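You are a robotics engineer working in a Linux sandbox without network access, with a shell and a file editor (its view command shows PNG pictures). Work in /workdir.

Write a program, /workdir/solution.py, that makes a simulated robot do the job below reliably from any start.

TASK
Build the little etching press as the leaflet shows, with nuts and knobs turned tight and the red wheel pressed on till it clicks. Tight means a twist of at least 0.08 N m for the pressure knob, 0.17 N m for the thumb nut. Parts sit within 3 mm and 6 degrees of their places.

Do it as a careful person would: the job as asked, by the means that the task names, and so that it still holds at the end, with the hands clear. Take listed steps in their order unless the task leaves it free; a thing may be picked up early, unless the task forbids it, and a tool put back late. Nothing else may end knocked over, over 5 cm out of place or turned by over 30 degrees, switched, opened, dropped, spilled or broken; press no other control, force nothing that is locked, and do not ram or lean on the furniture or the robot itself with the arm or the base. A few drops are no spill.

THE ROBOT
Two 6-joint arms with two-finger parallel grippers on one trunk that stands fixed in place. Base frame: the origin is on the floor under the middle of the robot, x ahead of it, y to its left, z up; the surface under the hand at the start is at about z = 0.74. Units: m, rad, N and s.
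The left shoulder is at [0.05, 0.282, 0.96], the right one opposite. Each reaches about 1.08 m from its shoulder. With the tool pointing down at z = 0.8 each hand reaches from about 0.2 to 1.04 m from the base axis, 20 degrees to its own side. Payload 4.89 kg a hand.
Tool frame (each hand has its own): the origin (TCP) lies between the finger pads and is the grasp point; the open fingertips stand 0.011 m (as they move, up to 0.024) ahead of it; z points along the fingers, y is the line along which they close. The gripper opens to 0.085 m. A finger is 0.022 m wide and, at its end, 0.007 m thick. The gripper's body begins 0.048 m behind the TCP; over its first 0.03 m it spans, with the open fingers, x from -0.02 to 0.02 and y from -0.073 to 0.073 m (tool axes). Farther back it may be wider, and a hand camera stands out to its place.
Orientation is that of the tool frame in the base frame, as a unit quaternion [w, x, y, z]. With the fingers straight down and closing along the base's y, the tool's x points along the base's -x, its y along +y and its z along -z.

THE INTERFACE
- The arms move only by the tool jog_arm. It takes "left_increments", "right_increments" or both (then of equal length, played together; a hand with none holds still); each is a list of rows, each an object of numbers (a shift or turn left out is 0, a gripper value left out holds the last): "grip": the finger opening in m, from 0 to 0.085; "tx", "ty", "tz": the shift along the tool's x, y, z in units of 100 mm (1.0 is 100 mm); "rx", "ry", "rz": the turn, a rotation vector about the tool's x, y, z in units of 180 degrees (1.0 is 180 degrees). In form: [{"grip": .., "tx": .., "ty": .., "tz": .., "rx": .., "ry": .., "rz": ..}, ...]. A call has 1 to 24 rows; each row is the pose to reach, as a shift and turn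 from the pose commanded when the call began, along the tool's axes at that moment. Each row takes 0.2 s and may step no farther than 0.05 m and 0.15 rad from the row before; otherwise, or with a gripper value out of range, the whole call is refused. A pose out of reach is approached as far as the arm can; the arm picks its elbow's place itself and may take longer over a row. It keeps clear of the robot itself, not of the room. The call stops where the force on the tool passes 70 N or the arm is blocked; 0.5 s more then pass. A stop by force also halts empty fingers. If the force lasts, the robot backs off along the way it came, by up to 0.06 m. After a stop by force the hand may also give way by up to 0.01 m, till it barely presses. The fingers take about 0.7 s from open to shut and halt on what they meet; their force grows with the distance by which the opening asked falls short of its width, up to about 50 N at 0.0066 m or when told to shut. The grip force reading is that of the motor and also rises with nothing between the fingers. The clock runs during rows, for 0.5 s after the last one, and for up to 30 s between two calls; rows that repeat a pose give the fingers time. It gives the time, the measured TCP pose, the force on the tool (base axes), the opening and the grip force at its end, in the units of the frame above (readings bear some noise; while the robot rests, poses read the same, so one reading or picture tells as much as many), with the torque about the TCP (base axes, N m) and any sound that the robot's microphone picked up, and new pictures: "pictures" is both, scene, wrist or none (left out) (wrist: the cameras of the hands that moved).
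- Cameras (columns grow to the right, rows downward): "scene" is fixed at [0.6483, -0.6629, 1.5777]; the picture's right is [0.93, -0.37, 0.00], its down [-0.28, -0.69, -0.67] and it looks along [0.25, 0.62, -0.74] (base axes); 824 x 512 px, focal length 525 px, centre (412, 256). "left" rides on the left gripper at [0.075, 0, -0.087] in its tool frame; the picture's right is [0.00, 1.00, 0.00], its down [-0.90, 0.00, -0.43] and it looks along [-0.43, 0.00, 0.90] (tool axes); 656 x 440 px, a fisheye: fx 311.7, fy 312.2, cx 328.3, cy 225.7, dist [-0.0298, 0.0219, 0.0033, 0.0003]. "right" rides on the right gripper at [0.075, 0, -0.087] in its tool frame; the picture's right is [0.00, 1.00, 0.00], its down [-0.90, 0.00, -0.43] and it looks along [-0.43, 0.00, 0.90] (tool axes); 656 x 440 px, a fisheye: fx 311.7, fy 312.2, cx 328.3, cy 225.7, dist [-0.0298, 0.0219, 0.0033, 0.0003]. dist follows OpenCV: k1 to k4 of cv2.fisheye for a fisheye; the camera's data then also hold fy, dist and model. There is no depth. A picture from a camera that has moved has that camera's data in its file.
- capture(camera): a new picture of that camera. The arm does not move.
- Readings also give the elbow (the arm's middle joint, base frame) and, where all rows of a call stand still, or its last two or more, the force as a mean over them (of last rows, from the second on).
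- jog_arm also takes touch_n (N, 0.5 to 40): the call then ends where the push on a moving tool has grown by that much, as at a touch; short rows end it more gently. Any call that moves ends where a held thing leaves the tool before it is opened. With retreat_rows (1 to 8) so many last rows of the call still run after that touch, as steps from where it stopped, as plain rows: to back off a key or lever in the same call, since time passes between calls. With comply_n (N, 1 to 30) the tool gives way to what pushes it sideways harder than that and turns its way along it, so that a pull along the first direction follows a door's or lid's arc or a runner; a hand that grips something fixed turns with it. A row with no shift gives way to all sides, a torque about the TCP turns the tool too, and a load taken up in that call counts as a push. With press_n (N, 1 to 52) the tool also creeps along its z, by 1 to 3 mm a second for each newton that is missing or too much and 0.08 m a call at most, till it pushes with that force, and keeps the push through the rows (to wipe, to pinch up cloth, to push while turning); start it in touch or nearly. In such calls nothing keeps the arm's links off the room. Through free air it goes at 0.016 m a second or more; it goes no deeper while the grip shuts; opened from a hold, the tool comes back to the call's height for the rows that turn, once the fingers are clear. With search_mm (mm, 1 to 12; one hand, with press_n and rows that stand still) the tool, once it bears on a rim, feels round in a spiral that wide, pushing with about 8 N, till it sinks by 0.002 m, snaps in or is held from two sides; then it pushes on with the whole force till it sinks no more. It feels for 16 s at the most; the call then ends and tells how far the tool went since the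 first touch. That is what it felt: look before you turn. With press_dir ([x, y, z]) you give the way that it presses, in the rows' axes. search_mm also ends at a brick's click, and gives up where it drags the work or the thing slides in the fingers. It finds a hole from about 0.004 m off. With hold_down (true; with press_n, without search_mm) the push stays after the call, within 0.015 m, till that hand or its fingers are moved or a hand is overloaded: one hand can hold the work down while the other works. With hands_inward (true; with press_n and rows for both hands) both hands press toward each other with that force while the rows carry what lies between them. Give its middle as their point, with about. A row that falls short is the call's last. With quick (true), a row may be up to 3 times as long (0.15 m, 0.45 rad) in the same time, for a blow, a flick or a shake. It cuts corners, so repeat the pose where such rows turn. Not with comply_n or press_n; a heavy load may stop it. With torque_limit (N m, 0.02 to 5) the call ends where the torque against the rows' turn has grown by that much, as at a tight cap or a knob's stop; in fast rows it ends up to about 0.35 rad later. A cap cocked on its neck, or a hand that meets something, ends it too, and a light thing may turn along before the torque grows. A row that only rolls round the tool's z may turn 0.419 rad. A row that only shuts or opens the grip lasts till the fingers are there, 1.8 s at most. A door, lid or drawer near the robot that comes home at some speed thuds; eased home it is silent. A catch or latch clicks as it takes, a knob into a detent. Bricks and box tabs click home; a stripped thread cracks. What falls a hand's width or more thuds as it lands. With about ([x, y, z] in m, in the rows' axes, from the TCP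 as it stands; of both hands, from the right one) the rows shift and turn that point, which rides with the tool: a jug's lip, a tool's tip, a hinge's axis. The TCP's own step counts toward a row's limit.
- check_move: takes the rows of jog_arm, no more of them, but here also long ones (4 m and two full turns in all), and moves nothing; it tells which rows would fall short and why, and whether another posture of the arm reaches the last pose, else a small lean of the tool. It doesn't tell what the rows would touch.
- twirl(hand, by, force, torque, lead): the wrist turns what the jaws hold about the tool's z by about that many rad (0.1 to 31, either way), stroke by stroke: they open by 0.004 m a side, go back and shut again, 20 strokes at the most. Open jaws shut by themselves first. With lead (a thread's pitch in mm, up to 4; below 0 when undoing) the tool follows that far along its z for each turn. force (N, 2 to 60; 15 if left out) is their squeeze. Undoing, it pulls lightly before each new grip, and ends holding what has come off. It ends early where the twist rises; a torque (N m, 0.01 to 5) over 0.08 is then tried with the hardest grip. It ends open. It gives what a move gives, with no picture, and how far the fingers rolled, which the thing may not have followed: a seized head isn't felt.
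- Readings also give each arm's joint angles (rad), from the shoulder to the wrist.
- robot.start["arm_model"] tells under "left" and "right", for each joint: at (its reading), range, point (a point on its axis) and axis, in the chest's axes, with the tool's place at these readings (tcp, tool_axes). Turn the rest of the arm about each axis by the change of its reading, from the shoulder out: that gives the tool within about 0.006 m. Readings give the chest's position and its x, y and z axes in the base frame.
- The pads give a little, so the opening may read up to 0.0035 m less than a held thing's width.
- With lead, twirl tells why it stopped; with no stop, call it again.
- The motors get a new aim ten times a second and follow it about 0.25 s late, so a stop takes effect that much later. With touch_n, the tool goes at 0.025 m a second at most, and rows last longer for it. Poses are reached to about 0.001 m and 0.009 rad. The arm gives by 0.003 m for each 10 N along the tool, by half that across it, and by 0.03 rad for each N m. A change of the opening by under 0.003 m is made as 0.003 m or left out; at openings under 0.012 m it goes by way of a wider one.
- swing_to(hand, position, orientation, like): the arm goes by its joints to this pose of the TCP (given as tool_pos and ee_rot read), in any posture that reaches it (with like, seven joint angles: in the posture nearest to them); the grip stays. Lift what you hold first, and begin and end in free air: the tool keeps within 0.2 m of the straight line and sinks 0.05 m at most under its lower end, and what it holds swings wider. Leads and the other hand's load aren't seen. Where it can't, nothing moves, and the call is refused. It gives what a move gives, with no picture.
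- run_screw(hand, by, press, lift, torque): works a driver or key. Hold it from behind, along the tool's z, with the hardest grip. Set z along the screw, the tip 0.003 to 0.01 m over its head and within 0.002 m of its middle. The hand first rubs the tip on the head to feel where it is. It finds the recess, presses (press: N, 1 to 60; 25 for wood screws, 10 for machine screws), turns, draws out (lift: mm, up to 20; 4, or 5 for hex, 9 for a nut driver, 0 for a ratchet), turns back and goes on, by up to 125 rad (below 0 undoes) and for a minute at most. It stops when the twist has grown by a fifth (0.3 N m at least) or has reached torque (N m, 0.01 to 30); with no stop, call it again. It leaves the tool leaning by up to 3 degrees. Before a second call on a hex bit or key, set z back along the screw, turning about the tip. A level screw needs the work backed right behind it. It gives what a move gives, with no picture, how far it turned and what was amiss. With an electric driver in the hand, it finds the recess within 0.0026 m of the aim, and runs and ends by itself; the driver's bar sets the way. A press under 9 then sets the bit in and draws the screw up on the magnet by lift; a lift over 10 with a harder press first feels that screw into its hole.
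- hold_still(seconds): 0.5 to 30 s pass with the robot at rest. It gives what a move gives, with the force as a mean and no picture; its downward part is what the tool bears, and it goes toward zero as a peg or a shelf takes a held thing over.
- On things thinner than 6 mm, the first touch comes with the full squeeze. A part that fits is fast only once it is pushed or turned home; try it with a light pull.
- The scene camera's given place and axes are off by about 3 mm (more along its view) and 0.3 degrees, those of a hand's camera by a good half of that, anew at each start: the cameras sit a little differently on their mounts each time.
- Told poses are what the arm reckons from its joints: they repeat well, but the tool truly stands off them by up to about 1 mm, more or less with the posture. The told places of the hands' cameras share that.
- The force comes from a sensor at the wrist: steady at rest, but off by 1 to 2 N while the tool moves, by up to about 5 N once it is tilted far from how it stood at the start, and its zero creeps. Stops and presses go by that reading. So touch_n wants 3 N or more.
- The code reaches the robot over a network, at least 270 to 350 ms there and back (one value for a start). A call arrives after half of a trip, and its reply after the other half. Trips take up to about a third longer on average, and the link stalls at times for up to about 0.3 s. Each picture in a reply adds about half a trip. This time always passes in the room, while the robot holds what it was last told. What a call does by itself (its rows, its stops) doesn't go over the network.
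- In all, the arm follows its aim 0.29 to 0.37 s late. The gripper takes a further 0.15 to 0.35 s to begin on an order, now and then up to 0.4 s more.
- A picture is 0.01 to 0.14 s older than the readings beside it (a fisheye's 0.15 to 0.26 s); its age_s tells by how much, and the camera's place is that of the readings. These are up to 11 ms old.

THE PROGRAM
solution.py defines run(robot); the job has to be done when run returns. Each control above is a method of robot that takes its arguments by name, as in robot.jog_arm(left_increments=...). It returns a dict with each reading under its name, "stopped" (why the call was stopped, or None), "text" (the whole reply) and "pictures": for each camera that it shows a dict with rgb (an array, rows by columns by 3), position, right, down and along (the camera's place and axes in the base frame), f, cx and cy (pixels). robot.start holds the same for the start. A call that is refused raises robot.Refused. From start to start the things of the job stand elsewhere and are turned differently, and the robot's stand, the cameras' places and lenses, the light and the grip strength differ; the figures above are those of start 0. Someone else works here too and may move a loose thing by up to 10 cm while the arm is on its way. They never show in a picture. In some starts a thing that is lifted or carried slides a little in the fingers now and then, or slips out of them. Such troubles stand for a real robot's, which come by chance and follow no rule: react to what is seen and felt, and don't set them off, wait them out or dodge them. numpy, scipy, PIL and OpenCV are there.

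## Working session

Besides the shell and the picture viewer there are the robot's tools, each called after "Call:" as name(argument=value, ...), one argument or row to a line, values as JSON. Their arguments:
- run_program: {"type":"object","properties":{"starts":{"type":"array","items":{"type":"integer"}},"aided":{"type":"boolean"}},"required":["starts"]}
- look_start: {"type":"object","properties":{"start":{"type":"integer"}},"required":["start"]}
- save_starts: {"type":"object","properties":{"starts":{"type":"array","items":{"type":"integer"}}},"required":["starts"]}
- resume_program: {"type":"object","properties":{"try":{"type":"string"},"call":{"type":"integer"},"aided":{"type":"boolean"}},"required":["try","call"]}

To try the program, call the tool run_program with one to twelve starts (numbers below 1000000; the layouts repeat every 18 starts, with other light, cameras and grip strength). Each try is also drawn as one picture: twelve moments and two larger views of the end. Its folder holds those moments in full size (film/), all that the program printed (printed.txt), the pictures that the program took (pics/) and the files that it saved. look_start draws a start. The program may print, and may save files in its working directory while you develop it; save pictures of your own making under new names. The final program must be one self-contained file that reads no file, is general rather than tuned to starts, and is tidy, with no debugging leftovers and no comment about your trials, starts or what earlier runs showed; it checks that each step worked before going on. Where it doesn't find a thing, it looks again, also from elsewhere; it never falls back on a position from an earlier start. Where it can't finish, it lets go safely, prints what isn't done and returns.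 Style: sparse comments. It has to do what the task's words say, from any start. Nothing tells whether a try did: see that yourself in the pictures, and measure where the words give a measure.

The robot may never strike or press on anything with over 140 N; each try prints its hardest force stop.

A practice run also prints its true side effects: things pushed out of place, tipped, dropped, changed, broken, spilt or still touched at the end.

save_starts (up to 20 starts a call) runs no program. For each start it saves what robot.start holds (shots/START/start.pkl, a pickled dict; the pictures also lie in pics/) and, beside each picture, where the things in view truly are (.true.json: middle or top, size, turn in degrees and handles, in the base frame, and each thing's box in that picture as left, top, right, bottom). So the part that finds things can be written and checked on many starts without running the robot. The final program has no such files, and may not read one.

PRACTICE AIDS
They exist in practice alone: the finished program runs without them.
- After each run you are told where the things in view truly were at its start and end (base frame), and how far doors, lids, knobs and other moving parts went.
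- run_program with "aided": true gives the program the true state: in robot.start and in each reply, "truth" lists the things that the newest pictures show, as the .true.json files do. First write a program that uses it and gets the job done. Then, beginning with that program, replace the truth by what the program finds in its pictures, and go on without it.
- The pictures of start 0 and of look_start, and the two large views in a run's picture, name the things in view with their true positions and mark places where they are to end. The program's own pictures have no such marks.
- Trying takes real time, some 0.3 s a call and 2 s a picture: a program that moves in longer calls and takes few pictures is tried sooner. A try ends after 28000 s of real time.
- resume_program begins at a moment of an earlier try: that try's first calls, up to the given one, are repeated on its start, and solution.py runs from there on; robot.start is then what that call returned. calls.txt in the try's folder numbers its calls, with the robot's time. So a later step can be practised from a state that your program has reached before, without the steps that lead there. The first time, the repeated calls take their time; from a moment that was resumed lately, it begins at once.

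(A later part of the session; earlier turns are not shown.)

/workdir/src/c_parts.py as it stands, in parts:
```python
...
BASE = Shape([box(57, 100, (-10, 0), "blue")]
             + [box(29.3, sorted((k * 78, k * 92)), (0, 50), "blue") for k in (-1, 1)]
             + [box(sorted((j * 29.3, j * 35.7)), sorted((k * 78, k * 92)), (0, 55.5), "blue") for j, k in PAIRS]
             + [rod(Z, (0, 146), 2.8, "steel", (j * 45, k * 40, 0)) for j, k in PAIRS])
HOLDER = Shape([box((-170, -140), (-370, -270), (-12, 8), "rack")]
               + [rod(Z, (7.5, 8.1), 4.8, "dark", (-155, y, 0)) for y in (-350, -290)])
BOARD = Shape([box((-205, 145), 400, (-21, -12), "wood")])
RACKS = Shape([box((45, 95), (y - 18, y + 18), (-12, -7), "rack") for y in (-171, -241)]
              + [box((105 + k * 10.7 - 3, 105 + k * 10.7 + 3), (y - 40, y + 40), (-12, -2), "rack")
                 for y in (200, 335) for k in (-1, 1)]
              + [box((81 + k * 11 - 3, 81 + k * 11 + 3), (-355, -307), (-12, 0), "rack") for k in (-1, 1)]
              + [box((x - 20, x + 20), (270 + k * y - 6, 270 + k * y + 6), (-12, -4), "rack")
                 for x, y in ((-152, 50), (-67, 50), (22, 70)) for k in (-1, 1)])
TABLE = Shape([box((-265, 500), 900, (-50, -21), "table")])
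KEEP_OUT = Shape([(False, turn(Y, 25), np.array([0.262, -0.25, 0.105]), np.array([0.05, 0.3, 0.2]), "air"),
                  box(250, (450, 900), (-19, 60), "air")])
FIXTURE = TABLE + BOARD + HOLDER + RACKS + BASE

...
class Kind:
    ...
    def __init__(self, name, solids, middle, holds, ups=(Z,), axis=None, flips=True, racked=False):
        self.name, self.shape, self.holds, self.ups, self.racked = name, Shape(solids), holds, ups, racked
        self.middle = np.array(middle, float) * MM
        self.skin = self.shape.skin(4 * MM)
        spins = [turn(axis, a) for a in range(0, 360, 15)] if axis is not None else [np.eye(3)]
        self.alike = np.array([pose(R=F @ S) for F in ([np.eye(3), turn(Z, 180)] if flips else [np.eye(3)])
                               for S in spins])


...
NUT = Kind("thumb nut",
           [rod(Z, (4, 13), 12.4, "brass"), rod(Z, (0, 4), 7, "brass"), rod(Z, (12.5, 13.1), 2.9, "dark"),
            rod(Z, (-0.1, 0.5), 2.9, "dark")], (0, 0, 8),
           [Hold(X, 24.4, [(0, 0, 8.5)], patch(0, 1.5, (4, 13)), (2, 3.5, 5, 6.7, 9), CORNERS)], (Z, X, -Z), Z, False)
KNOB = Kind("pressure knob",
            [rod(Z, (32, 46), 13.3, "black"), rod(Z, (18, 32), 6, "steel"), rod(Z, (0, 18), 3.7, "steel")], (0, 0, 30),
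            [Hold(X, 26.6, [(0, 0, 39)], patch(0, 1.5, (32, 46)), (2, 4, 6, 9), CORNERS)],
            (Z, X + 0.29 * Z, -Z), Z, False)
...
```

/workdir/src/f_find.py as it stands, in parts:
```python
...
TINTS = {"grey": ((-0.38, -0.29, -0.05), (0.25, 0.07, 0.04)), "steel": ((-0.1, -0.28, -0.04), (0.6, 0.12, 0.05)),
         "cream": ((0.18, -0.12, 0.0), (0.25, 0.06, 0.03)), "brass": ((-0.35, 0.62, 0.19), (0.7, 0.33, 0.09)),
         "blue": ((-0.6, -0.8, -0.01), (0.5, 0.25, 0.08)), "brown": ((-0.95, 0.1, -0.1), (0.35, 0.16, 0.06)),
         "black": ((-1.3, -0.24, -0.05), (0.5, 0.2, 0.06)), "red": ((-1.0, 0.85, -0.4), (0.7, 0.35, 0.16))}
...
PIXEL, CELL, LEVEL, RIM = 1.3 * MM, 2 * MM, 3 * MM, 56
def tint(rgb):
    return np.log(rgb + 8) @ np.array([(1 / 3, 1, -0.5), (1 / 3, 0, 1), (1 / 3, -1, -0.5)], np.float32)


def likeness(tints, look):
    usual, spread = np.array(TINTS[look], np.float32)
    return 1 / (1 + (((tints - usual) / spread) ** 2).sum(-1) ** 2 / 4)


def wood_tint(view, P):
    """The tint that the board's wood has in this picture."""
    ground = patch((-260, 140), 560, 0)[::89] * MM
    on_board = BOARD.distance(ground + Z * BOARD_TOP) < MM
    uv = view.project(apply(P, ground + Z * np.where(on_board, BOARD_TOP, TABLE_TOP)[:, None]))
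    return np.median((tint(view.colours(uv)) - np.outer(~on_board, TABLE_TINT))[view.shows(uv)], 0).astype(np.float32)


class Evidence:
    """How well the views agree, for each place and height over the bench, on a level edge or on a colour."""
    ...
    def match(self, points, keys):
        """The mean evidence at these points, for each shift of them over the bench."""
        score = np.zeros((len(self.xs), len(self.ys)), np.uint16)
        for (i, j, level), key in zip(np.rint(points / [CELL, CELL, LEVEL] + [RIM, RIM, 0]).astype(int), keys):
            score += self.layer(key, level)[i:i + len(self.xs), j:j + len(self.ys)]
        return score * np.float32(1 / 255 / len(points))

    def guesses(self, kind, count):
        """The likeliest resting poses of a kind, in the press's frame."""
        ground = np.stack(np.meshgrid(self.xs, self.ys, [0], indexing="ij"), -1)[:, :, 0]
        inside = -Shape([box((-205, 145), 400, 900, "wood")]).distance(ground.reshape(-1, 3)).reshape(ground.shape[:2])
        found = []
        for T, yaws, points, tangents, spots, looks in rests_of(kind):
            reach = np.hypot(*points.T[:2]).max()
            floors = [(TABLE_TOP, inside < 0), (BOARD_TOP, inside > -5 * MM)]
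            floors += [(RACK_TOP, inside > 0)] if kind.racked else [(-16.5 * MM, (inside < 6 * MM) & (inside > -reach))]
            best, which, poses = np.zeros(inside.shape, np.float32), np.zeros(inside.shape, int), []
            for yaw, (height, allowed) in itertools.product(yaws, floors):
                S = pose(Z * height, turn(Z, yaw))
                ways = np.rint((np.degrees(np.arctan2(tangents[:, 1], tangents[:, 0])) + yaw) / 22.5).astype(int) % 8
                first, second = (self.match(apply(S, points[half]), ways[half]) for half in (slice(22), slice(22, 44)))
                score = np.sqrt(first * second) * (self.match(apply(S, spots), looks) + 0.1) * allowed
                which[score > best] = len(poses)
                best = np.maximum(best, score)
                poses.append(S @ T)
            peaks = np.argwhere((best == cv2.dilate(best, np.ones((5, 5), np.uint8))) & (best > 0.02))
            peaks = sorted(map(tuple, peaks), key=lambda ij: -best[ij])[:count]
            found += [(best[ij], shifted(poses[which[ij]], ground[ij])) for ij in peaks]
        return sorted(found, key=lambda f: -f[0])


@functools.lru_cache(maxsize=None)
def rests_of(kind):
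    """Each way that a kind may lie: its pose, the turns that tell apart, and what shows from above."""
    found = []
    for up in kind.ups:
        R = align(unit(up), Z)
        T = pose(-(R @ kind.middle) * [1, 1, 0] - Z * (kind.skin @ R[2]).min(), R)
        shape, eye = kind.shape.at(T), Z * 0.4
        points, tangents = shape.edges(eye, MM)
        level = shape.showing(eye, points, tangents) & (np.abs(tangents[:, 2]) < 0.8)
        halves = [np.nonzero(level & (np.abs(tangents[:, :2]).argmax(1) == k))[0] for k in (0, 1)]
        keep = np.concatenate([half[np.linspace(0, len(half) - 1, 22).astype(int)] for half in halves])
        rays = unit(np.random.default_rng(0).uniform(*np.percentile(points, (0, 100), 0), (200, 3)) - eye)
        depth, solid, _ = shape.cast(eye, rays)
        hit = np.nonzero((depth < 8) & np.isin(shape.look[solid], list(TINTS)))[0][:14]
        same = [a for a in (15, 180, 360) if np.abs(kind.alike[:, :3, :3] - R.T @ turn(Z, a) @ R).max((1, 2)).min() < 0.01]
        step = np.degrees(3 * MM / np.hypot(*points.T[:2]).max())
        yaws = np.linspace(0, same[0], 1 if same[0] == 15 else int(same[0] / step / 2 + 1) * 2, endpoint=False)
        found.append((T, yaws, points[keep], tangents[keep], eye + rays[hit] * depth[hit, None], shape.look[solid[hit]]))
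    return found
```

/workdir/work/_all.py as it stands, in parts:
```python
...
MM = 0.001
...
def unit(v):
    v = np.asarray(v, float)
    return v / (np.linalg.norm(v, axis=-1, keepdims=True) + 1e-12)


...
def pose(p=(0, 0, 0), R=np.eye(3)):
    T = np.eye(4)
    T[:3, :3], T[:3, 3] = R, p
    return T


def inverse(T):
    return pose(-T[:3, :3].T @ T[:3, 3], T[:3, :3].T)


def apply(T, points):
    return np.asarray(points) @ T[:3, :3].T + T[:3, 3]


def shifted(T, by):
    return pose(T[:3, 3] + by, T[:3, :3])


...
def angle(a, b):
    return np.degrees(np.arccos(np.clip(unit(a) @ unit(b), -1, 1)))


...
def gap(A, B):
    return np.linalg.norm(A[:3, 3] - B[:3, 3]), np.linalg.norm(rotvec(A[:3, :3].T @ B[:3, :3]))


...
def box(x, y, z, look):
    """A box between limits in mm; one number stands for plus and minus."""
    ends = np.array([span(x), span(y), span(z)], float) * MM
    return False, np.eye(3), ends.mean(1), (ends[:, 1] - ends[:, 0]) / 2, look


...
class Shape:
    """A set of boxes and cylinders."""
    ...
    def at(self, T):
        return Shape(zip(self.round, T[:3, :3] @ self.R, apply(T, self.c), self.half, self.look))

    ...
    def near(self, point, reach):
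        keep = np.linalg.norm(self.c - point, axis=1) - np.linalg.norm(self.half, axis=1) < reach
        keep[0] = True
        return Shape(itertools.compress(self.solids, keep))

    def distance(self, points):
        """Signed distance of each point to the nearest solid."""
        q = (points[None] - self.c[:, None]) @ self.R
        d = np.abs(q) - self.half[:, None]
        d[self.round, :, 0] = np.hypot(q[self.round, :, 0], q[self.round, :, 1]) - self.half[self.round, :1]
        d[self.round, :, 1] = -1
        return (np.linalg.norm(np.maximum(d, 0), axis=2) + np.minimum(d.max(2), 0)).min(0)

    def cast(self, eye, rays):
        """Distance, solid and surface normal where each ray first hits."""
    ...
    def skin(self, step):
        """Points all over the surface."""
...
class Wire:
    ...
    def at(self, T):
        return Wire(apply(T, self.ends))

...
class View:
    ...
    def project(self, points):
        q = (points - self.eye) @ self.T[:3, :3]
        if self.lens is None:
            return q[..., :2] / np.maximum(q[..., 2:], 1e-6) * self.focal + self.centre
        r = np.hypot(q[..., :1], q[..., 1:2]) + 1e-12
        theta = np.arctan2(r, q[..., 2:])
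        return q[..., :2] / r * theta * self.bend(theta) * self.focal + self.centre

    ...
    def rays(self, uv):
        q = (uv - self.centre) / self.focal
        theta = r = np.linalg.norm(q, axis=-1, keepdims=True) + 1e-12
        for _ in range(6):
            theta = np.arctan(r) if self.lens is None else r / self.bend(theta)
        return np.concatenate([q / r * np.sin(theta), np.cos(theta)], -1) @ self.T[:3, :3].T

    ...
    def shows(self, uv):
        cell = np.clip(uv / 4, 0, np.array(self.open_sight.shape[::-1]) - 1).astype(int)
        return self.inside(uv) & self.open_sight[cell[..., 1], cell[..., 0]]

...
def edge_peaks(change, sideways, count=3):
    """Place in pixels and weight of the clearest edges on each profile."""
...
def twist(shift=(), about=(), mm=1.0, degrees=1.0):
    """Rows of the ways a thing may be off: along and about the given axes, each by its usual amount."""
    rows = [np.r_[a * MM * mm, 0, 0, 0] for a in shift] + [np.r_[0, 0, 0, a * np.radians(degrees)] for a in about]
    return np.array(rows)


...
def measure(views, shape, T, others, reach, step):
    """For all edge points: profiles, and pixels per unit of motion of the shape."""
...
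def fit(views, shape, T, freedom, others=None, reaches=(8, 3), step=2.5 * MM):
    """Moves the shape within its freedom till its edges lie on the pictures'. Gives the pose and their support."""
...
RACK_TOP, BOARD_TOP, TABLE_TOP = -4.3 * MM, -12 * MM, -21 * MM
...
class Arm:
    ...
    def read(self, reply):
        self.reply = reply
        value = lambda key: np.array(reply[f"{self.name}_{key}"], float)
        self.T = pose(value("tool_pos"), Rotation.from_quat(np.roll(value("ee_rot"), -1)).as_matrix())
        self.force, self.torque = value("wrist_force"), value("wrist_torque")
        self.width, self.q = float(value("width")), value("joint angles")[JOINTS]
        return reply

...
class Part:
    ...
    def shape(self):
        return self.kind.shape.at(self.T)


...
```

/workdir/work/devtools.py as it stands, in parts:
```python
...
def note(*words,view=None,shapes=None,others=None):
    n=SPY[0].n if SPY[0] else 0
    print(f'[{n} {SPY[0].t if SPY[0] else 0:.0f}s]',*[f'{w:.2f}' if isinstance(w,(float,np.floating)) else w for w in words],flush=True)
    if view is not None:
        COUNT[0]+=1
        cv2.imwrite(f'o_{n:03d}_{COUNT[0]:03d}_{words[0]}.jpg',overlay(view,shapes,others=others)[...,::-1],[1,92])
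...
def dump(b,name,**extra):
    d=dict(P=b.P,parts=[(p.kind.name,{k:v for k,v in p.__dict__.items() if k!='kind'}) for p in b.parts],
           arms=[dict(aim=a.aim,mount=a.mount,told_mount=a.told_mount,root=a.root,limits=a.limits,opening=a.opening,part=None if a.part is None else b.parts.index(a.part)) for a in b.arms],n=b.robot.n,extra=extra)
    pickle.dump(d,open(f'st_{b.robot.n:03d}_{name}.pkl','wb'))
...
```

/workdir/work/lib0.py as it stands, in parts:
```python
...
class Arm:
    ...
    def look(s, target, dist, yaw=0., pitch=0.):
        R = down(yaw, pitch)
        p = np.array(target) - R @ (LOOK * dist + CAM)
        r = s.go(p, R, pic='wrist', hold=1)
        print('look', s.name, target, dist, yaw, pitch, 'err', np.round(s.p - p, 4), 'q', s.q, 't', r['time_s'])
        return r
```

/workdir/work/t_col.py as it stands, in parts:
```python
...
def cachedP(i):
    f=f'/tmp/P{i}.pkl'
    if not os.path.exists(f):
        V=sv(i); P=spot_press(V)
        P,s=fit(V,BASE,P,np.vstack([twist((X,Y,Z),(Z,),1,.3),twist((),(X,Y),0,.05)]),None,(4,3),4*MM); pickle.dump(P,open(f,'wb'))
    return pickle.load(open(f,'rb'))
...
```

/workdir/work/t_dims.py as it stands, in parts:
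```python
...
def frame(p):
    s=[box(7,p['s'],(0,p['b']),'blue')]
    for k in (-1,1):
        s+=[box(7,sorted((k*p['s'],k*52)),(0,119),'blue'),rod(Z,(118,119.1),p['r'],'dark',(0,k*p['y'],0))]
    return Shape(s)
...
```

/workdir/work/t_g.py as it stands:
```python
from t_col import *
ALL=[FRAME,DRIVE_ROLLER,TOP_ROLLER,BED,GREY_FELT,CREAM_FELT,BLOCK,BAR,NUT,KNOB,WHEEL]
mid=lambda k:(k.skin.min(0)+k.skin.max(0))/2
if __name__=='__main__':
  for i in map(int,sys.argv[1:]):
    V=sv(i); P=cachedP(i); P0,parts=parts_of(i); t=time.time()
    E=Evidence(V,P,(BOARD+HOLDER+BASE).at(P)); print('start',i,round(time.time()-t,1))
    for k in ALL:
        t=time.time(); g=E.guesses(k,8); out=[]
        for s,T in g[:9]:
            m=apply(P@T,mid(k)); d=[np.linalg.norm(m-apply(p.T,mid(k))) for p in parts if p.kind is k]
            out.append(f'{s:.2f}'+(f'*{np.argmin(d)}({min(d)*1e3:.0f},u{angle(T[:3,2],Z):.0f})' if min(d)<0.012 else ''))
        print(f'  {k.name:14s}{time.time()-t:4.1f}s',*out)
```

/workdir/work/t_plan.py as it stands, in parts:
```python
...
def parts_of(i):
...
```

```bash
cd /workdir; python3 - <<'E'
p='src/f_find.py'; s=open(p).read()
s=s.replace('''        hit = np.nonzero((depth < 8) & np.isin(shape.look[solid], list(TINTS)))[0][:14]
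''','''        hit = np.nonzero((depth < 8) & np.isin(shape.look[solid], list(TINTS)))[0][:20]
        spots = eye + rays[hit] * depth[hit, None]
        sunk = spots * [1, 1, 0] + np.outer(spots[:, 2] * np.linspace(0.1, 1, len(hit)), Z)
        spots = np.where(shape.distance(sunk)[:, None] < -3 * MM, sunk, spots)
''')
s=s.replace('eye + rays[hit] * depth[hit, None], shape.look[solid[hit]]))','spots, shape.look[solid[hit]]))')
s=s.replace('(self.match(apply(S, spots), looks) + 0.1) * allowed','(self.match(apply(S, spots), looks) + 0.1) ** 2 * allowed')
s=s.replace('(best > 0.02)','(best > 0.01)')
open(p,'w').write(s)
E
cd work; sed -i "s/if min(d)<0.012 else ''/if min(d)<0.012 else f'({T[0,3]*1e3:.0f},{T[1,3]*1e3:.0f},u{angle(T[:3,2],Z):.0f})' if k in (FRAME,DRIVE_ROLLER) else ''/" t_g.py; python3 t_g.py 7 & python3 t_g.py 13 >/tmp/b; wait; cat /tmp/b
```

```text
start 7 6.0
  side frame     2.7s 0.11(-61,-54,u90) 0.11(-61,-60,u90) 0.10*1(5,u0) 0.09(-67,-60,u90) 0.09(-67,-54,u90) 0.08(51,54,u90) 0.08*0(5,u0) 0.08(-61,-38,u90) 0.08(-61,-12,u90)
  drive roller   1.8s 0.14(70,-242,u0) 0.13(-80,222,u0) 0.12*0(2,u0) 0.12(-246,66,u0) 0.12(-244,-22,u0) 0.12(-246,50,u0) 0.12(-244,-40,u0) 0.12(-246,-410,u0)
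  top roller     0.8s 0.15 0.14 0.14 0.14 0.13 0.13 0.13 0.13
  press bed      1.1s 0.41*0(4,u0) 0.14 0.13 0.13 0.13 0.09 0.07 0.06
  grey felt      0.8s 0.35*0(3,u0) 0.09 0.07 0.06 0.05 0.05 0.05 0.05
  cream felt     1.1s 0.56*0(2,u0) 0.28*0(8,u0) 0.14 0.11 0.09 0.07 0.07 0.07
  bearing block  1.3s 0.28*1(1,u0) 0.22*1(2,u180) 0.21*1(1,u90) 0.20*1(4,u90) 0.15*0(2,u0) 0.14*0(3,u90) 0.14*0(5,u90) 0.13*0(2,u180) 0.10
  bridge bar     2.5s 0.43*0(2,u0) 0.38*0(1,u180) 0.36*1(1,u180) 0.33*1(1,u0) 0.24 0.24 0.23*1(4,u90) 0.23*0(3,u90) 0.23
  thumb nut      0.4s 0.31*1(1,u0) 0.26*1(1,u180) 0.24 0.18*2(2,u0) 0.16 0.16*0(1,u0) 0.16*2(3,u180) 0.16*0(2,u180) 0.13
  pressure knob  1.3s 0.16*0(1,u74) 0.14 0.09 0.08 0.08 0.08 0.06 0.06 0.06
  red wheel      1.3s 0.15*0(3,u0) 0.12 0.07 0.06*0(11,u0) 0.06 0.06 0.05 0.04 0.03
start 13 5.8
  side frame     3.2s 0.10(-61,-56,u90) 0.09*1(2,u0) 0.08(-61,-14,u90) 0.07(57,52,u90) 0.07(57,-46,u90) 0.07(-61,-40,u90) 0.07(51,52,u90) 0.06(51,34,u90) 0.06(-61,44,u90)
  drive roller   1.5s 0.15*0(2,u0) 0.14(-80,218,u0) 0.13(-244,62,u0) 0.13(70,-244,u0) 0.12(-226,-286,u0) 0.12(-244,-28,u0) 0.12(-226,-28,u0) 0.12(-226,-280,u0)
  top roller     0.6s 0.16 0.15 0.15 0.14 0.14 0.14 0.14*0(2,u0) 0.13
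  press bed      1.5s 0.40*0(1,u0) 0.13 0.12 0.10 0.10 0.07 0.06 0.06
  grey felt      0.9s 0.35*0(1,u0) 0.08 0.07 0.06 0.06 0.06 0.05 0.05
  cream felt     1.0s 0.52*0(1,u0) 0.11 0.10 0.08 0.07 0.07 0.06 0.06
  bearing block  1.4s 0.16*1(4,u180) 0.16*1(4,u0) 0.16*1(5,u90) 0.14*0(0,u0) 0.14*1(3,u90) 0.11 0.10 0.10 0.10*0(0,u180)
  bridge bar     2.5s 0.42*1(1,u0) 0.38*0(1,u180) 0.38*1(1,u180) 0.35*0(1,u0) 0.26*1(4,u90) 0.25 0.24*0(4,u90) 0.24 0.23
  thumb nut      0.4s 0.38*2(1,u0) 0.33*3(1,u0) 0.32*2(1,u180) 0.28*1(1,u0) 0.27*3(1,u180) 0.27*0(3,u0) 0.22*1(1,u180) 0.22*0(3,u180) 0.17*0(3,u90)
  pressure knob  1.0s 0.17*0(2,u74) 0.17 0.10 0.08 0.06 0.06 0.06 0.05 0.05
  red wheel      1.0s 0.12*0(0,u0) 0.09 0.07*0(11,u0) 0.06 0.05 0.05 0.05 0.05 0.04
```

```bash
cd /workdir; python3 - <<'E'
p='src/f_find.py'; s=open(p).read()
s+='''

def best_views(views, point, count):
    shown = [view for view in views if view.shows(view.project(point[None]))[0]]
    return sorted(shown, key=lambda view: np.linalg.norm(view.eye - point))[:count]


def refit(views, kind, T, freedom, others, reaches=(8, 4, 3)):
    """Fits a part, turning it about its middle."""
    middle = pose(apply(T, kind.middle))
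    step = np.clip(kind.size / 24, 1.2 * MM, 4 * MM)
    M, support = fit(views, kind.shape.at(inverse(middle) @ T), middle, freedom, others, reaches, step)
    return M @ inverse(middle) @ T, support


def judge(views, part, others, P):
    """How well the edges and the colours bear a part out, and how many edge points speak for it."""
    shape, colours = part.shape, []
    for view in views:
        rays = unit(apply(part.T, part.kind.skin[::len(part.kind.skin) // 80 + 1]) * 0.8 + part.middle * 0.2 - view.eye)
        depth, solid, _ = shape.cast(view.eye, rays)
        uv = view.project(view.eye + rays)
        tints = tint(view.colours(uv)) - wood_tint(view, P)
        seen = (depth < others.cast(view.eye, rays)[0]) & (depth < 8) & view.shows(uv)
        colours += [likeness(tints[seen & (shape.look[solid] == look)], look) for look in TINTS]
    change, sideways, _ = measure(views, part.kind.shape, part.T, others, 3, 1.5 * MM) or (np.zeros((1, 13)),) * 3
    place, weight = edge_peaks(change, sideways)
    edges = (weight * np.exp(-place ** 2 / 2)).max(1)
    return edges.mean(), np.concatenate(colours + [[0]]).mean(), (edges - 0.17).sum() / len(views)


def settle(views, part, others):
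    """Fits a part that rests flat, or tipped if that suits the pictures better."""
    T, support = refit(views, part.kind, part.T, np.vstack([twist((X, Y), (Z,), 2.5, 4), twist((Z,), (), 1.5)]), others)
    tipped = twist((X, Y, Z), (X, Y, Z), 2, np.degrees(5 * MM / part.kind.size))
    S, better = refit(views, part.kind, T, tipped, others, (8, 6, 4, 3))
    part.T = S if better > support + 0.02 and gap(S, T)[1] > 0.05 else T
'''
open(p,'w').write(s)
p='src/c_parts.py'; s=open(p).read()
s=s.replace('''        self.skin = self.shape.skin(4 * MM)
''','''        self.skin = self.shape.skin(4 * MM)
        self.size = np.ptp(self.skin, axis=0).max()
''')
open(p,'w').write(s)
E
cd work; cat > t_h.py <<'E'
from t_g import *
for i in map(int,sys.argv[1:]):
    V=sv(i); P=cachedP(i); P0,parts=parts_of(i); t=time.time()
    E=Evidence(V,P,(BOARD+HOLDER+BASE).at(P)); print('start',i,round(time.time()-t,1))
    known=(BASE+HOLDER+KEEP_OUT).at(P); fx=FIXTURE.at(P)
    for k in ALL:
        t=time.time(); g=E.guesses(k,30); out=[]
        g=[(s,T) for s,T in g if known.distance(apply(P@T,k.skin[::7])).min()>-0.004 or (k is KNOB and T[2,2]>.9)]
        for s,T in g[:8 if k is not NUT else 12]:
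            p=Part(k,P@T); vs=best_views(V,p.middle,5); o=fx.near(p.middle,0.25)
            if len(vs)<2: continue
            settle(vs,p,o); e,c,gain=judge(vs,p,o,P)
            d=[np.linalg.norm(apply(p.T,mid(k))-apply(q.T,mid(k))) for q in parts if q.kind is k]
            out.append(f'[{e:.2f} {c:.2f} {gain:.0f} u{angle(p.T[:3,2],Z):.0f}'+(f' *{np.argmin(d)}:{min(d)*1e3:.0f}]' if min(d)<0.012 else ']'))
        print(f'  {k.name:14s}{time.time()-t:4.1f}s',*out)
E
export OMP_NUM_THREADS=1 OPENBLAS_NUM_THREADS=1; python3 t_h.py 7 & python3 t_h.py 13 >/tmp/b; wait; cat /tmp/b
```

```text
start 7 5.8
  side frame     7.1s [0.57 0.88 141 u0 *1:3] [0.55 0.88 142 u0 *0:3] [0.55 0.88 142 u0 *0:3] [0.17 0.68 1 u90] [0.22 0.79 23 u90] [0.20 0.73 17 u93] [0.18 0.79 3 u90] [0.19 0.81 9 u92]
  drive roller   4.3s [0.33 0.71 50 u0] [0.10 0.88 -23 u0] [0.38 0.74 67 u0 *0:1] [0.14 0.93 -9 u0] [0.15 0.94 -7 u0] [0.15 0.94 -6 u0] [0.14 0.93 -10 u0] [0.16 0.96 -4 u0]
  top roller     2.3s [0.16 0.94 -2 u0] [0.16 0.95 -2 u0] [0.17 0.95 -0 u0] [0.16 0.95 -4 u0] [0.18 0.97 2 u0] [0.14 0.97 -8 u0] [0.14 0.96 -9 u0] [0.08 0.96 -24 u0]
  press bed      3.8s [0.61 0.91 211 u0 *0:4] [0.42 0.75 112 u0] [0.47 0.92 152 u0] [0.46 0.89 144 u0] [0.42 0.75 111 u0] [0.40 0.69 103 u0] [0.37 0.68 89 u0] [0.21 0.41 19 u0]
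  grey felt      3.2s [0.51 0.90 139 u0 *0:3] [0.36 0.68 78 u0] [0.37 0.30 76 u2] [0.38 0.73 86 u0] [0.19 0.56 6 u0] [0.25 0.35 31 u0] [0.36 0.78 77 u0] [0.27 0.33 41 u0]
  cream felt     3.1s [0.73 0.90 231 u0 *0:2] [0.60 0.89 179 u0 *0:7] [0.47 0.72 123 u0] [0.47 0.72 125 u0] [0.32 0.53 58 u0] [0.27 0.30 41 u0] [0.25 0.33 31 u0] [0.47 0.74 122 u0]
  bearing block  4.9s [0.50 0.81 64 u0 *1:0] [0.43 0.78 54 u180 *1:3] [0.26 0.67 18 u90 *1:4] [0.25 0.69 16 u90 *1:5] [0.38 0.68 41 u0 *0:2] [0.27 0.59 15 u90 *0:2] [0.22 0.57 8 u90 *0:1] [0.34 0.65 34 u180 *0:2]
  bridge bar     4.0s [0.57 0.74 121 u4 *0:2] [0.69 0.69 92 u180 *0:3] [0.54 0.69 99 u180 *1:0] [0.56 0.76 133 u0 *1:0] [0.30 0.96 32 u180] [0.41 0.79 64 u101] [0.39 0.69 47 u97 *1:3] [0.45 0.69 57 u94 *0:5]
  thumb nut      3.9s [0.56 0.76 37 u0 *1:1] [0.36 0.73 27 u180 *1:2] [0.25 0.73 9 u95] [0.53 0.74 35 u22 *2:1] [0.27 0.59 10 u80] [0.57 0.75 39 u0 *0:1] [0.31 0.70 20 u180 *2:2] [0.36 0.71 27 u180 *0:4] [0.26 0.68 11 u90 *2:5] [0.22 0.56 5 u14] [0.33 0.72 15 u58 *1:4] [0.18 0.68 1 u180]
  pressure knob  3.0s [0.42 0.71 37 u74 *0:1] [0.38 0.72 35 u74] [0.16 0.72 -1 u74] [0.25 0.61 14 u171] [0.29 0.67 17 u93] [0.28 0.50 14 u69] [0.22 0.43 9 u165] [0.31 0.37 20 u79]
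  red wheel      2.9s [0.50 0.80 51 u0 *0:2] [0.30 0.51 18 u90] [0.25 0.44 16 u90] [0.29 0.47 21 u6 *0:10] [0.18 0.41 2 u0] [0.16 0.55 -1 u0] [0.17 0.45 1 u4] [0.20 0.31 5 u103]
start 13 5.7
  side frame     6.7s [0.61 0.87 188 u0 *1:1] [0.61 0.87 188 u0 *1:1] [0.21 0.69 23 u90] [0.22 0.72 23 u91] [0.23 0.77 28 u0 *1:12] [0.21 0.82 17 u0 *1:11] [0.13 0.60 -25 u0]
  drive roller   4.3s [0.39 0.82 71 u0 *0:1] [0.10 0.83 -20 u0] [0.16 0.95 -4 u0] [0.34 0.76 49 u0] [0.17 0.94 1 u0] [0.15 0.94 -7 u0] [0.15 0.96 -7 u0] [0.17 0.90 -1 u0]
  top roller     2.7s [0.18 0.96 3 u0] [0.17 0.95 -0 u0] [0.18 0.96 2 u0] [0.16 0.97 -2 u0] [0.39 0.85 61 u0] [0.15 0.98 -7 u0] [0.38 0.79 54 u0 *0:1] [0.11 0.97 -16 u0]
  press bed      4.1s [0.59 0.93 219 u0 *0:2] [0.46 0.93 151 u0] [0.40 0.77 107 u0] [0.41 0.79 110 u0] [0.44 0.83 128 u0] [0.18 0.50 3 u0] [0.41 0.69 104 u0] [0.43 0.87 126 u0]
  grey felt      3.3s [0.54 0.89 153 u0 *0:1] [0.20 0.28 13 u5] [0.39 0.30 81 u2] [0.35 0.69 74 u0] [0.38 0.30 79 u0] [0.34 0.68 70 u0] [0.30 0.35 52 u0] [0.32 0.77 62 u0]
  cream felt     3.2s [0.75 0.89 238 u0 *0:1] [0.51 0.74 137 u0] [0.51 0.73 136 u0] [0.34 0.51 66 u0] [0.30 0.30 52 u0] [0.26 0.32 39 u0] [0.48 0.72 127 u0] [0.24 0.34 25 u0]
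  bearing block  5.0s [0.45 0.71 54 u160 *1:2] [0.50 0.73 62 u21 *1:1] [0.32 0.51 27 u96 *1:8] [0.47 0.62 60 u0 *0:1] [0.26 0.63 15 u90 *1:3] [0.36 0.80 28 u80] [0.19 0.76 3 u90] [0.30 0.72 19 u89]
  bridge bar     4.2s [0.65 0.82 161 u7 *1:1] [0.67 0.68 122 u180 *0:0] [0.64 0.71 119 u174 *1:1] [0.67 0.73 161 u0 *0:1] [0.34 0.75 48 u102 *1:11] [0.36 0.92 33 u90] [0.39 0.68 47 u90 *0:3] [0.27 0.96 25 u180]
  thumb nut      4.0s [0.62 0.89 43 u0 *2:1] [0.64 0.77 47 u0 *3:0] [0.40 0.87 32 u180 *2:4] [0.58 0.81 42 u0 *1:1] [0.41 0.76 35 u180 *3:4] [0.62 0.88 43 u23 *0:1] [0.37 0.79 30 u180 *1:5] [0.32 0.85 19 u180 *0:2] [0.30 0.87 14 u90 *0:2] [0.23 0.67 6 u90] [0.28 0.87 12 u69 *2:4] [0.31 0.76 15 u64 *3:3]
  pressure knob  3.0s [0.46 0.69 39 u74 *0:1] [0.41 0.72 34 u74] [0.19 0.49 3 u180] [0.20 0.58 4 u180] [0.33 0.41 22 u80] [0.33 0.40 21 u80] [0.35 0.39 25 u80] [0.20 0.26 4 u74]
  red wheel      3.1s [0.57 0.65 67 u0 *0:1] [0.29 0.50 18 u90] [0.30 0.45 23 u6 *0:10] [0.25 0.45 14 u90] [0.20 0.62 5 u0] [0.17 0.39 1 u0] [0.14 0.36 -5 u0] [0.16 0.45 -2 u0]
```

```bash
cd /workdir; python3 - <<'E'
p='src/f_find.py'; s=open(p).read()
s=s.replace('''    def guesses(self, kind, count):
        """The likeliest resting poses of a kind, in the press's frame."""''','''    def guesses(self, kind):
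        """For each way that a kind may lie, its likeliest poses in the press's frame."""''')
old=s[s.index('            peaks = np.argwhere('):s.index('@functools.lru_cache(maxsize=None)\ndef rests_of')]
s=s.replace(old,'''            around = np.ones((int(reach / CELL / 4) * 2 + 3,) * 2, np.uint8)
            peaks = np.argwhere((best == cv2.dilate(best, around)) & (best > 0.015))
            found.append([shifted(poses[which[ij]], ground[ij]) for ij in sorted(map(tuple, peaks), key=lambda ij: -best[ij])])
        return found


''')
old=s[s.index('def settle('):]
s=s.replace(old,'''def settle(views, part, others, P):
    """Fits a part that rests flat, or tipped if that suits the pictures better."""
    flat = np.vstack([twist((X, Y), (Z,), 2.5, 4), twist((Z,), (), 0.2)])
    part.T, support = refit(views, part.kind, part.T, flat, others)
    if support > 0.17 and not stands(part, P):
        tipped = twist((X, Y, Z), (X, Y, Z), 2, np.degrees(5 * MM / part.kind.size))
        part.T = refit(views, part.kind, part.T, tipped, others, (8, 6, 4, 3))[0]


def stands(part, P):
    """Whether a part lies wholly on the board or wholly on the table."""
    skin = apply(inverse(P) @ part.T, part.kind.skin)
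    inside = BOARD.distance(skin * [1, 1, 0] + Z * BOARD_TOP) < 0.1 * MM
    if inside.all() or not inside.any():
        return abs(skin[:, 2].min() - (BOARD_TOP if inside.all() else TABLE_TOP)) < 2 * MM or part.kind.racked
    return part.kind.size > 0.1 and inside.mean() > 0.7


def clashes(part, shape):
    return shape.near(part.middle, part.kind.size).distance(apply(part.T, part.kind.skin[::5])).min() < -2.5 * MM


def find_parts(views, P, kinds, known):
    """Finds a part for each of these kinds among what isn't known yet, the clearest first."""
    fixture = sum(known, FIXTURE.at(P))
    solid = sum(known, (BASE + KEEP_OUT).at(P))
    evidence = Evidence(views, P, fixture)
    guesses = {kind: [iter(poses) for poses in evidence.guesses(kind)] for kind in set(kinds)}
    missing, tried, found = list(kinds), [], []
    for enough in (0.45, 0.35, 0.33, 0.3, 0.27, 0.24):
        for kind in dict.fromkeys(missing):
            for poses in guesses[kind]:
                free = (part for part in (Part(kind, P @ T) for T in poses) if not clashes(part, solid))
                for part in itertools.islice(free, missing.count(kind) + 1):
                    best, others = best_views(views, part.middle, 5), fixture.near(part.middle, 0.2)
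                    if len(best) > 1:
                        settle(best, part, others, P)
                        tried.append((*judge(best, part, others, P), part))
        rivals = []
        for edges, colour, _, part in sorted(tried, key=lambda t: -t[2]):
            if part.kind in missing and colour > 0.45 and not any(clashes(part, s) for s in rivals + [solid]):
                rivals.append(part.shape)
                if edges > enough:
                    missing.remove(part.kind)
                    found.append(part)
                    solid += part.shape
                    note("found", part.kind.name, enough, edges, colour, part.middle / MM, angle(part.T[:3, 2], Z))
    return found
''')
open(p,'w').write(s)
E
cd work; cat > t_f.py <<'E'
from t_g import *
LOG=[]
_all.note=lambda *w,**k: LOG.append(w)
KINDS=[s.kind for s in _all.STEPS]
for i in map(int,sys.argv[1:]):
    V=sv(i); P=cachedP(i); P0,parts=parts_of(i); t=time.time(); LOG.clear()
    F=find_parts(V,P,KINDS,[])
    out=[]
    for p,w in zip(F,LOG):
        k=p.kind; q=min([q for q in parts if q.kind is k],key=lambda q:np.linalg.norm(apply(p.T,mid(k))-apply(q.T,mid(k))))
        d=(apply(p.T,mid(k))-apply(q.T,mid(k)))*1e3
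        tilt=angle(p.T[:3,2],Z); tt=angle(q.T[:3,2],Z)
        if np.linalg.norm(d)>2.5 or abs(tilt-tt)>3 or w[2]<0.35: out.append(f'{k.name} r{w[2]} e{w[3]:.2f} c{w[4]:.2f} d{np.round(d,1) if np.linalg.norm(d)<30 else "?"} u{tilt:.0f}/{tt:.0f}')
    print(i,len(F),f'{time.time()-t:.0f}s','; '.join(out),flush=True)
    pickle.dump([(p.kind.name,p.T) for p in F],open(f'/tmp/F{i}.pkl','wb'))
E
export OMP_NUM_THREADS=1 OPENBLAS_NUM_THREADS=1; python3 t_f.py 0 1 2 3 4 5 6 & python3 t_f.py 7 8 9 10 11 13 >/tmp/b; wait; cat /tmp/b
```

```text
Traceback (most recent call last):
  File "/workdir/work/t_f.py", line 3, in <module>
    _all.note=lambda *w,**k: LOG.append(w)
    ^^^^
NameError: name '_all' is not defined. Did you mean: 'all'?
Traceback (most recent call last):
  File "/workdir/work/t_f.py", line 3, in <module>
    _all.note=lambda *w,**k: LOG.append(w)
    ^^^^
NameError: name '_all' is not defined. Did you mean: 'all'?
```

```bash
cd /workdir/work; sed -i '1a import _all' t_f.py; export OMP_NUM_THREADS=1 OPENBLAS_NUM_THREADS=1; python3 t_f.py 0 1 2 3 4 5 6 & (sleep 2; python3 t_f.py 7 8 9 10 11 13 >/tmp/b); wait; cat /tmp/b
```

```text
0 18 30s pressure knob r0.45 e0.49 c0.71 d? u98/0; top roller r0.27 e0.43 c0.70 d[-0.8 -0.3 -0.5] u0/0
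1 18 36s thumb nut r0.45 e0.57 c0.88 d[ 0.6  0.6 -0.5] u6/0; pressure knob r0.35 e0.44 c0.82 d? u74/74; top roller r0.27 e0.39 c0.75 d[-0.4 -0.2 -0.7] u0/0
2 18 40s pressure knob r0.33 e0.41 c0.68 d[-0.  -0.3  0.5] u74/74; top roller r0.27 e0.37 c0.73 d[-0.7 -0.   0.1] u0/0
3 18 29s pressure knob r0.45 e0.47 c0.75 d? u74/67; pressure knob r0.45 e0.46 c0.78 d[-0.3 -0.1  0.8] u73/67; top roller r0.24 e0.39 c0.71 d[-0.6  0.  -0. ] u0/0
4 17 37s press bed r0.45 e0.55 c0.89 d[ 1.3 -0.4 -6.9] u0/0; bearing block r0.45 e0.47 c0.69 d[-1.6 -0.8  1.6] u180/0; pressure knob r0.45 e0.46 c0.73 d? u74/59; pressure knob r0.35 e0.46 c0.73 d? u74/59
5 17 32s pressure knob r0.45 e0.47 c0.89 d? u74/74; pressure knob r0.35 e0.47 c0.89 d? u74/74
6 17 64s pressure knob r0.45 e0.50 c0.70 d? u74/67; pressure knob r0.45 e0.50 c0.75 d[0.4 0.2 1.2] u73/67
7 18 35s press bed r0.45 e0.60 c0.91 d[-2.9  0.8 -1.5] u0/0; side frame r0.45 e0.55 c0.88 d[-2.4  0.9 -1.7] u0/0; side frame r0.45 e0.56 c0.88 d[-2.1  1.1 -1.8] u0/0; red wheel r0.45 e0.50 c0.80 d[ 2.4  0.1 -0.9] u0/0; thumb nut r0.45 e0.58 c0.75 d[-0.2  0.5 -0.1] u5/0; thumb nut r0.35 e0.58 c0.75 d[-0.2  0.5 -0.1] u5/0; pressure knob r0.35 e0.38 c0.73 d? u75/74; top roller r0.24 e0.35 c0.70 d[ 0.2  0.6 -1.1] u0/0
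8 18 37s red wheel r0.45 e0.63 c0.77 d[ 2.5  0.7 -0.3] u0/0; top roller r0.3 e0.43 c0.75 d[ 0.2  0.1 -0.4] u0/0
9 17 37s red wheel r0.45 e0.65 c0.75 d[0.7 2.6 1. ] u0/0
10 18 31s pressure knob r0.35 e0.36 c0.73 d? u76/74; drive roller r0.33 e0.33 c0.83 d[-0.7 -0.2 -0.5] u0/0; top roller r0.24 e0.29 c0.76 d[-0.9 -0.5 -0.5] u0/0
11 18 26s pressure knob r0.35 e0.42 c0.75 d? u74/74; top roller r0.3 e0.37 c0.77 d[-0.2 -0.8 -0.2] u0/0
13 18 41s top roller r0.33 e0.38 c0.79 d[-0.1 -0.7 -0.4] u0/0
```

```bash
cd /workdir; python3 - <<'E'
p='src/f_find.py'; s=open(p).read()
s=s.replace('floors = [(TABLE_TOP, inside < 0), (BOARD_TOP, inside > -5 * MM)]','floors = [(TABLE_TOP, (inside < 0) * 0.7), (BOARD_TOP, inside > -5 * MM)]')
s=s.replace('''    return shape.near(part.middle, part.kind.size).distance(apply(part.T, part.kind.skin[::5])).min() < -2.5 * MM
''','''    return shape.near(part.middle, part.kind.size).distance(apply(part.T, part.kind.core)).min() < -0.5 * MM
''')
s=s.replace('(BASE + KEEP_OUT).at(P))','(BASE + RESTS + KEEP_OUT).at(P))')
s=s.replace('''    for enough in (0.45, 0.35, 0.33, 0.3, 0.27, 0.24):''','''    for more, enough in ((1, 0.45), (2, 0.35), (4, 0.32), (6, 0.28), (8, 0.24)):''').replace('missing.count(kind) + 1)','missing.count(kind) + more)')
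s=s.replace('''        rivals = []
''','''        rivals = []
        if DEBUG: DEBUG[:]=[tried]
''').replace('def stands(','DEBUG=[]\ndef stands(')
open(p,'w').write(s)
p='src/c_parts.py'; s=open(p).read()
s=s.replace('''        self.size = np.ptp(self.skin, axis=0).max()
''','''        self.size = np.ptp(self.skin, axis=0).max()
        self.core = Shape((r, R, c, h - 2 * MM, look) for r, R, c, h, look in solids if h.min() > 2 * MM).skin(6 * MM)
''')
s=s.replace('''for k in (-1, 1)]
              + [box((x - 20, x + 20), (270 + k * y - 6, 270 + k * y + 6), (-12, -4), "rack")
                 for x, y in ((-152, 50), (-67, 50), (22, 70)) for k in (-1, 1)])
''','''for k in (-1, 1)])
RESTS = Shape(box((x - 20, x + 20), (270 + k * y - 6, 270 + k * y + 6), (-12, -4), "rack")
              for x, y in ((-152, 50), (-67, 50), (22, 70)) for k in (-1, 1))
''')
s=s.replace('HOLDER + RACKS + BASE','HOLDER + RACKS + RESTS + BASE')
open(p,'w').write(s)
E
cd work; cat >> t_f.py <<'E'
    if os.environ.get('RIV'):
      for p in F:
        r=sorted([(round(t[2]),t[3].kind.name[:9],round(angle(t[3].T[:3,2],Z))) for t in _all.DEBUG[0] if np.linalg.norm(t[3].middle-p.middle)<0.015 and (t[3].kind is not p.kind or angle(t[3].T[:3,2],p.T[:3,2])>40 or t[3] is p)],reverse=True)
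        if len(r)>1 and r[1][0]>0.8*r[0][0]: print('     ',r[:3])
E
sed -i '3a _all.DEBUG.append(0)' t_f.py
export OMP_NUM_THREADS=1 OPENBLAS_NUM_THREADS=1 RIV=1; python3 t_f.py 0 1 2 3 4 5 6 & (sleep 2; python3 t_f.py 7 8 9 10 11 13 >/tmp/b); wait; cat /tmp/b
```

```text
0 18 36s pressure knob r0.45 e0.48 c0.71 d? u97/0; top roller r0.32 e0.43 c0.70 d[-0.8 -0.3 -0.5] u0/0
      [(75, 'top rolle', 0), (72, 'drive rol', 0)]
1 18 40s thumb nut r0.45 e0.57 c0.88 d[ 0.6  0.6 -0.5] u6/0; pressure knob r0.35 e0.44 c0.82 d? u74/74; top roller r0.32 e0.39 c0.75 d[-0.4 -0.2 -0.7] u0/0
      [(60, 'bearing b', 0), (51, 'bearing b', 180), (17, 'bearing b', 90)]
      [(45, 'thumb nut', 2), (38, 'thumb nut', 179)]
      [(73, 'drive rol', 0), (63, 'top rolle', 0)]
      [(62, 'top rolle', 0), (57, 'drive rol', 0)]
2 18 46s top roller r0.32 e0.37 c0.73 d[-0.7 -0.   0.1] u0/0; pressure knob r0.32 e0.34 c0.78 d? u72/74
      [(54, 'bearing b', 0), (48, 'bearing b', 180), (28, 'bearing b', 90)]
      [(57, 'top rolle', 0), (51, 'drive rol', 0), (-2, 'pressure ', 180)]
3 18 36s pressure knob r0.45 e0.47 c0.75 d? u74/67; pressure knob r0.45 e0.46 c0.78 d[-0.3 -0.1  0.8] u73/67; top roller r0.28 e0.39 c0.71 d[-0.6  0.  -0. ] u0/0
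      [(81, 'drive rol', 0), (69, 'top rolle', 0)]
      [(61, 'top rolle', 0), (54, 'drive rol', 0)]
4 17 35s pressure knob r0.45 e0.46 c0.73 d? u74/59; pressure knob r0.35 e0.42 c0.84 d[-1.2 -0.7  1. ] u65/59; top roller r0.32 e0.40 c0.69 d[-0.6 -0.4  0.2] u0/0
      [(61, 'bearing b', 0), (57, 'bearing b', 180), (22, 'bearing b', 90)]
      [(42, 'thumb nut', 1), (35, 'thumb nut', 178), (14, 'thumb nut', 100)]
      [(66, 'top rolle', 0), (61, 'drive rol', 0)]
5 18 41s pressure knob r0.45 e0.47 c0.89 d? u74/74; top roller r0.28 e0.40 c0.76 d[ 0.8 -0.9  0. ] u0/0
      [(60, 'bearing b', 0), (50, 'bearing b', 180), (14, 'bearing b', 90)]
      [(68, 'drive rol', 0), (66, 'top rolle', 0), (3, 'pressure ', 180)]
      [(67, 'top rolle', 0), (61, 'drive rol', 0)]
6 18 46s pressure knob r0.45 e0.50 c0.70 d? u74/67; pressure knob r0.45 e0.50 c0.75 d[0.4 0.2 1.2] u73/67; top roller r0.32 e0.45 c0.78 d[-0.8 -0.2  0.1] u0/0
      [(91, 'drive rol', 0), (78, 'top rolle', 0)]
      [(77, 'bearing b', 1), (69, 'bearing b', 179), (25, 'bearing b', 85)]
7 18 43s press bed r0.45 e0.60 c0.91 d[-2.9  0.8 -1.5] u0/0; side frame r0.45 e0.55 c0.88 d[-2.4  0.9 -1.7] u0/0; side frame r0.45 e0.56 c0.88 d[-2.1  1.1 -1.8] u0/0; red wheel r0.45 e0.50 c0.80 d[ 2.4  0.1 -0.9] u0/0; thumb nut r0.45 e0.58 c0.75 d[-0.2  0.5 -0.1] u5/0; pressure knob r0.35 e0.38 c0.73 d? u75/74; top roller r0.32 e0.35 c0.70 d[ 0.2  0.6 -1.1] u0/0; thumb nut r0.24 e0.27 c0.50 d[ 0.8  0.4 -3.7] u30/90
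      [(65, 'drive rol', 0), (59, 'top rolle', 0)]
      [(40, 'bearing b', 0), (33, 'bearing b', 180), (14, 'bearing b', 90)]
      [(52, 'top rolle', 0), (49, 'drive rol', 0), (-2, 'pressure ', 180)]
8 18 43s red wheel r0.45 e0.63 c0.77 d[ 2.5  0.7 -0.3] u0/0; pressure knob r0.35 e0.43 c0.71 d? u74/74
      [(81, 'drive rol', 0), (67, 'top rolle', 0), (5, 'pressure ', 180)]
      [(64, 'top rolle', 0), (59, 'drive rol', 0), (2, 'pressure ', 180)]
9 18 38s red wheel r0.45 e0.65 c0.75 d[0.7 2.6 1. ] u0/0; pressure knob r0.35 e0.45 c0.75 d? u95/74; top roller r0.32 e0.42 c0.74 d[-1.1 -0.   0.9] u0/0
10 18 50s pressure knob r0.35 e0.36 c0.73 d? u76/74; drive roller r0.32 e0.33 c0.83 d[-0.7 -0.2 -0.5] u0/0; top roller r0.28 e0.29 c0.76 d[-0.9 -0.5 -0.5] u0/0
      [(54, 'drive rol', 0), (51, 'top rolle', 0)]
      [(32, 'top rolle', 0), (26, 'drive rol', 0), (-1, 'pressure ', 180)]
11 18 42s pressure knob r0.35 e0.42 c0.75 d? u74/74
      [(68, 'drive rol', 0), (58, 'top rolle', 0), (3, 'pressure ', 180)]
      [(58, 'top rolle', 0), (53, 'drive rol', 0), (2, 'pressure ', 180)]
13 18 42s pressure knob r0.35 e0.41 c0.72 d? u74/74
      [(62, 'bearing b', 21), (54, 'bearing b', 160), (19, 'thumb nut', 157)]
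      [(71, 'drive rol', 0), (60, 'top rolle', 0), (4, 'pressure ', 180)]
      [(54, 'top rolle', 0), (49, 'drive rol', 0), (0, 'pressure ', 180)]
```

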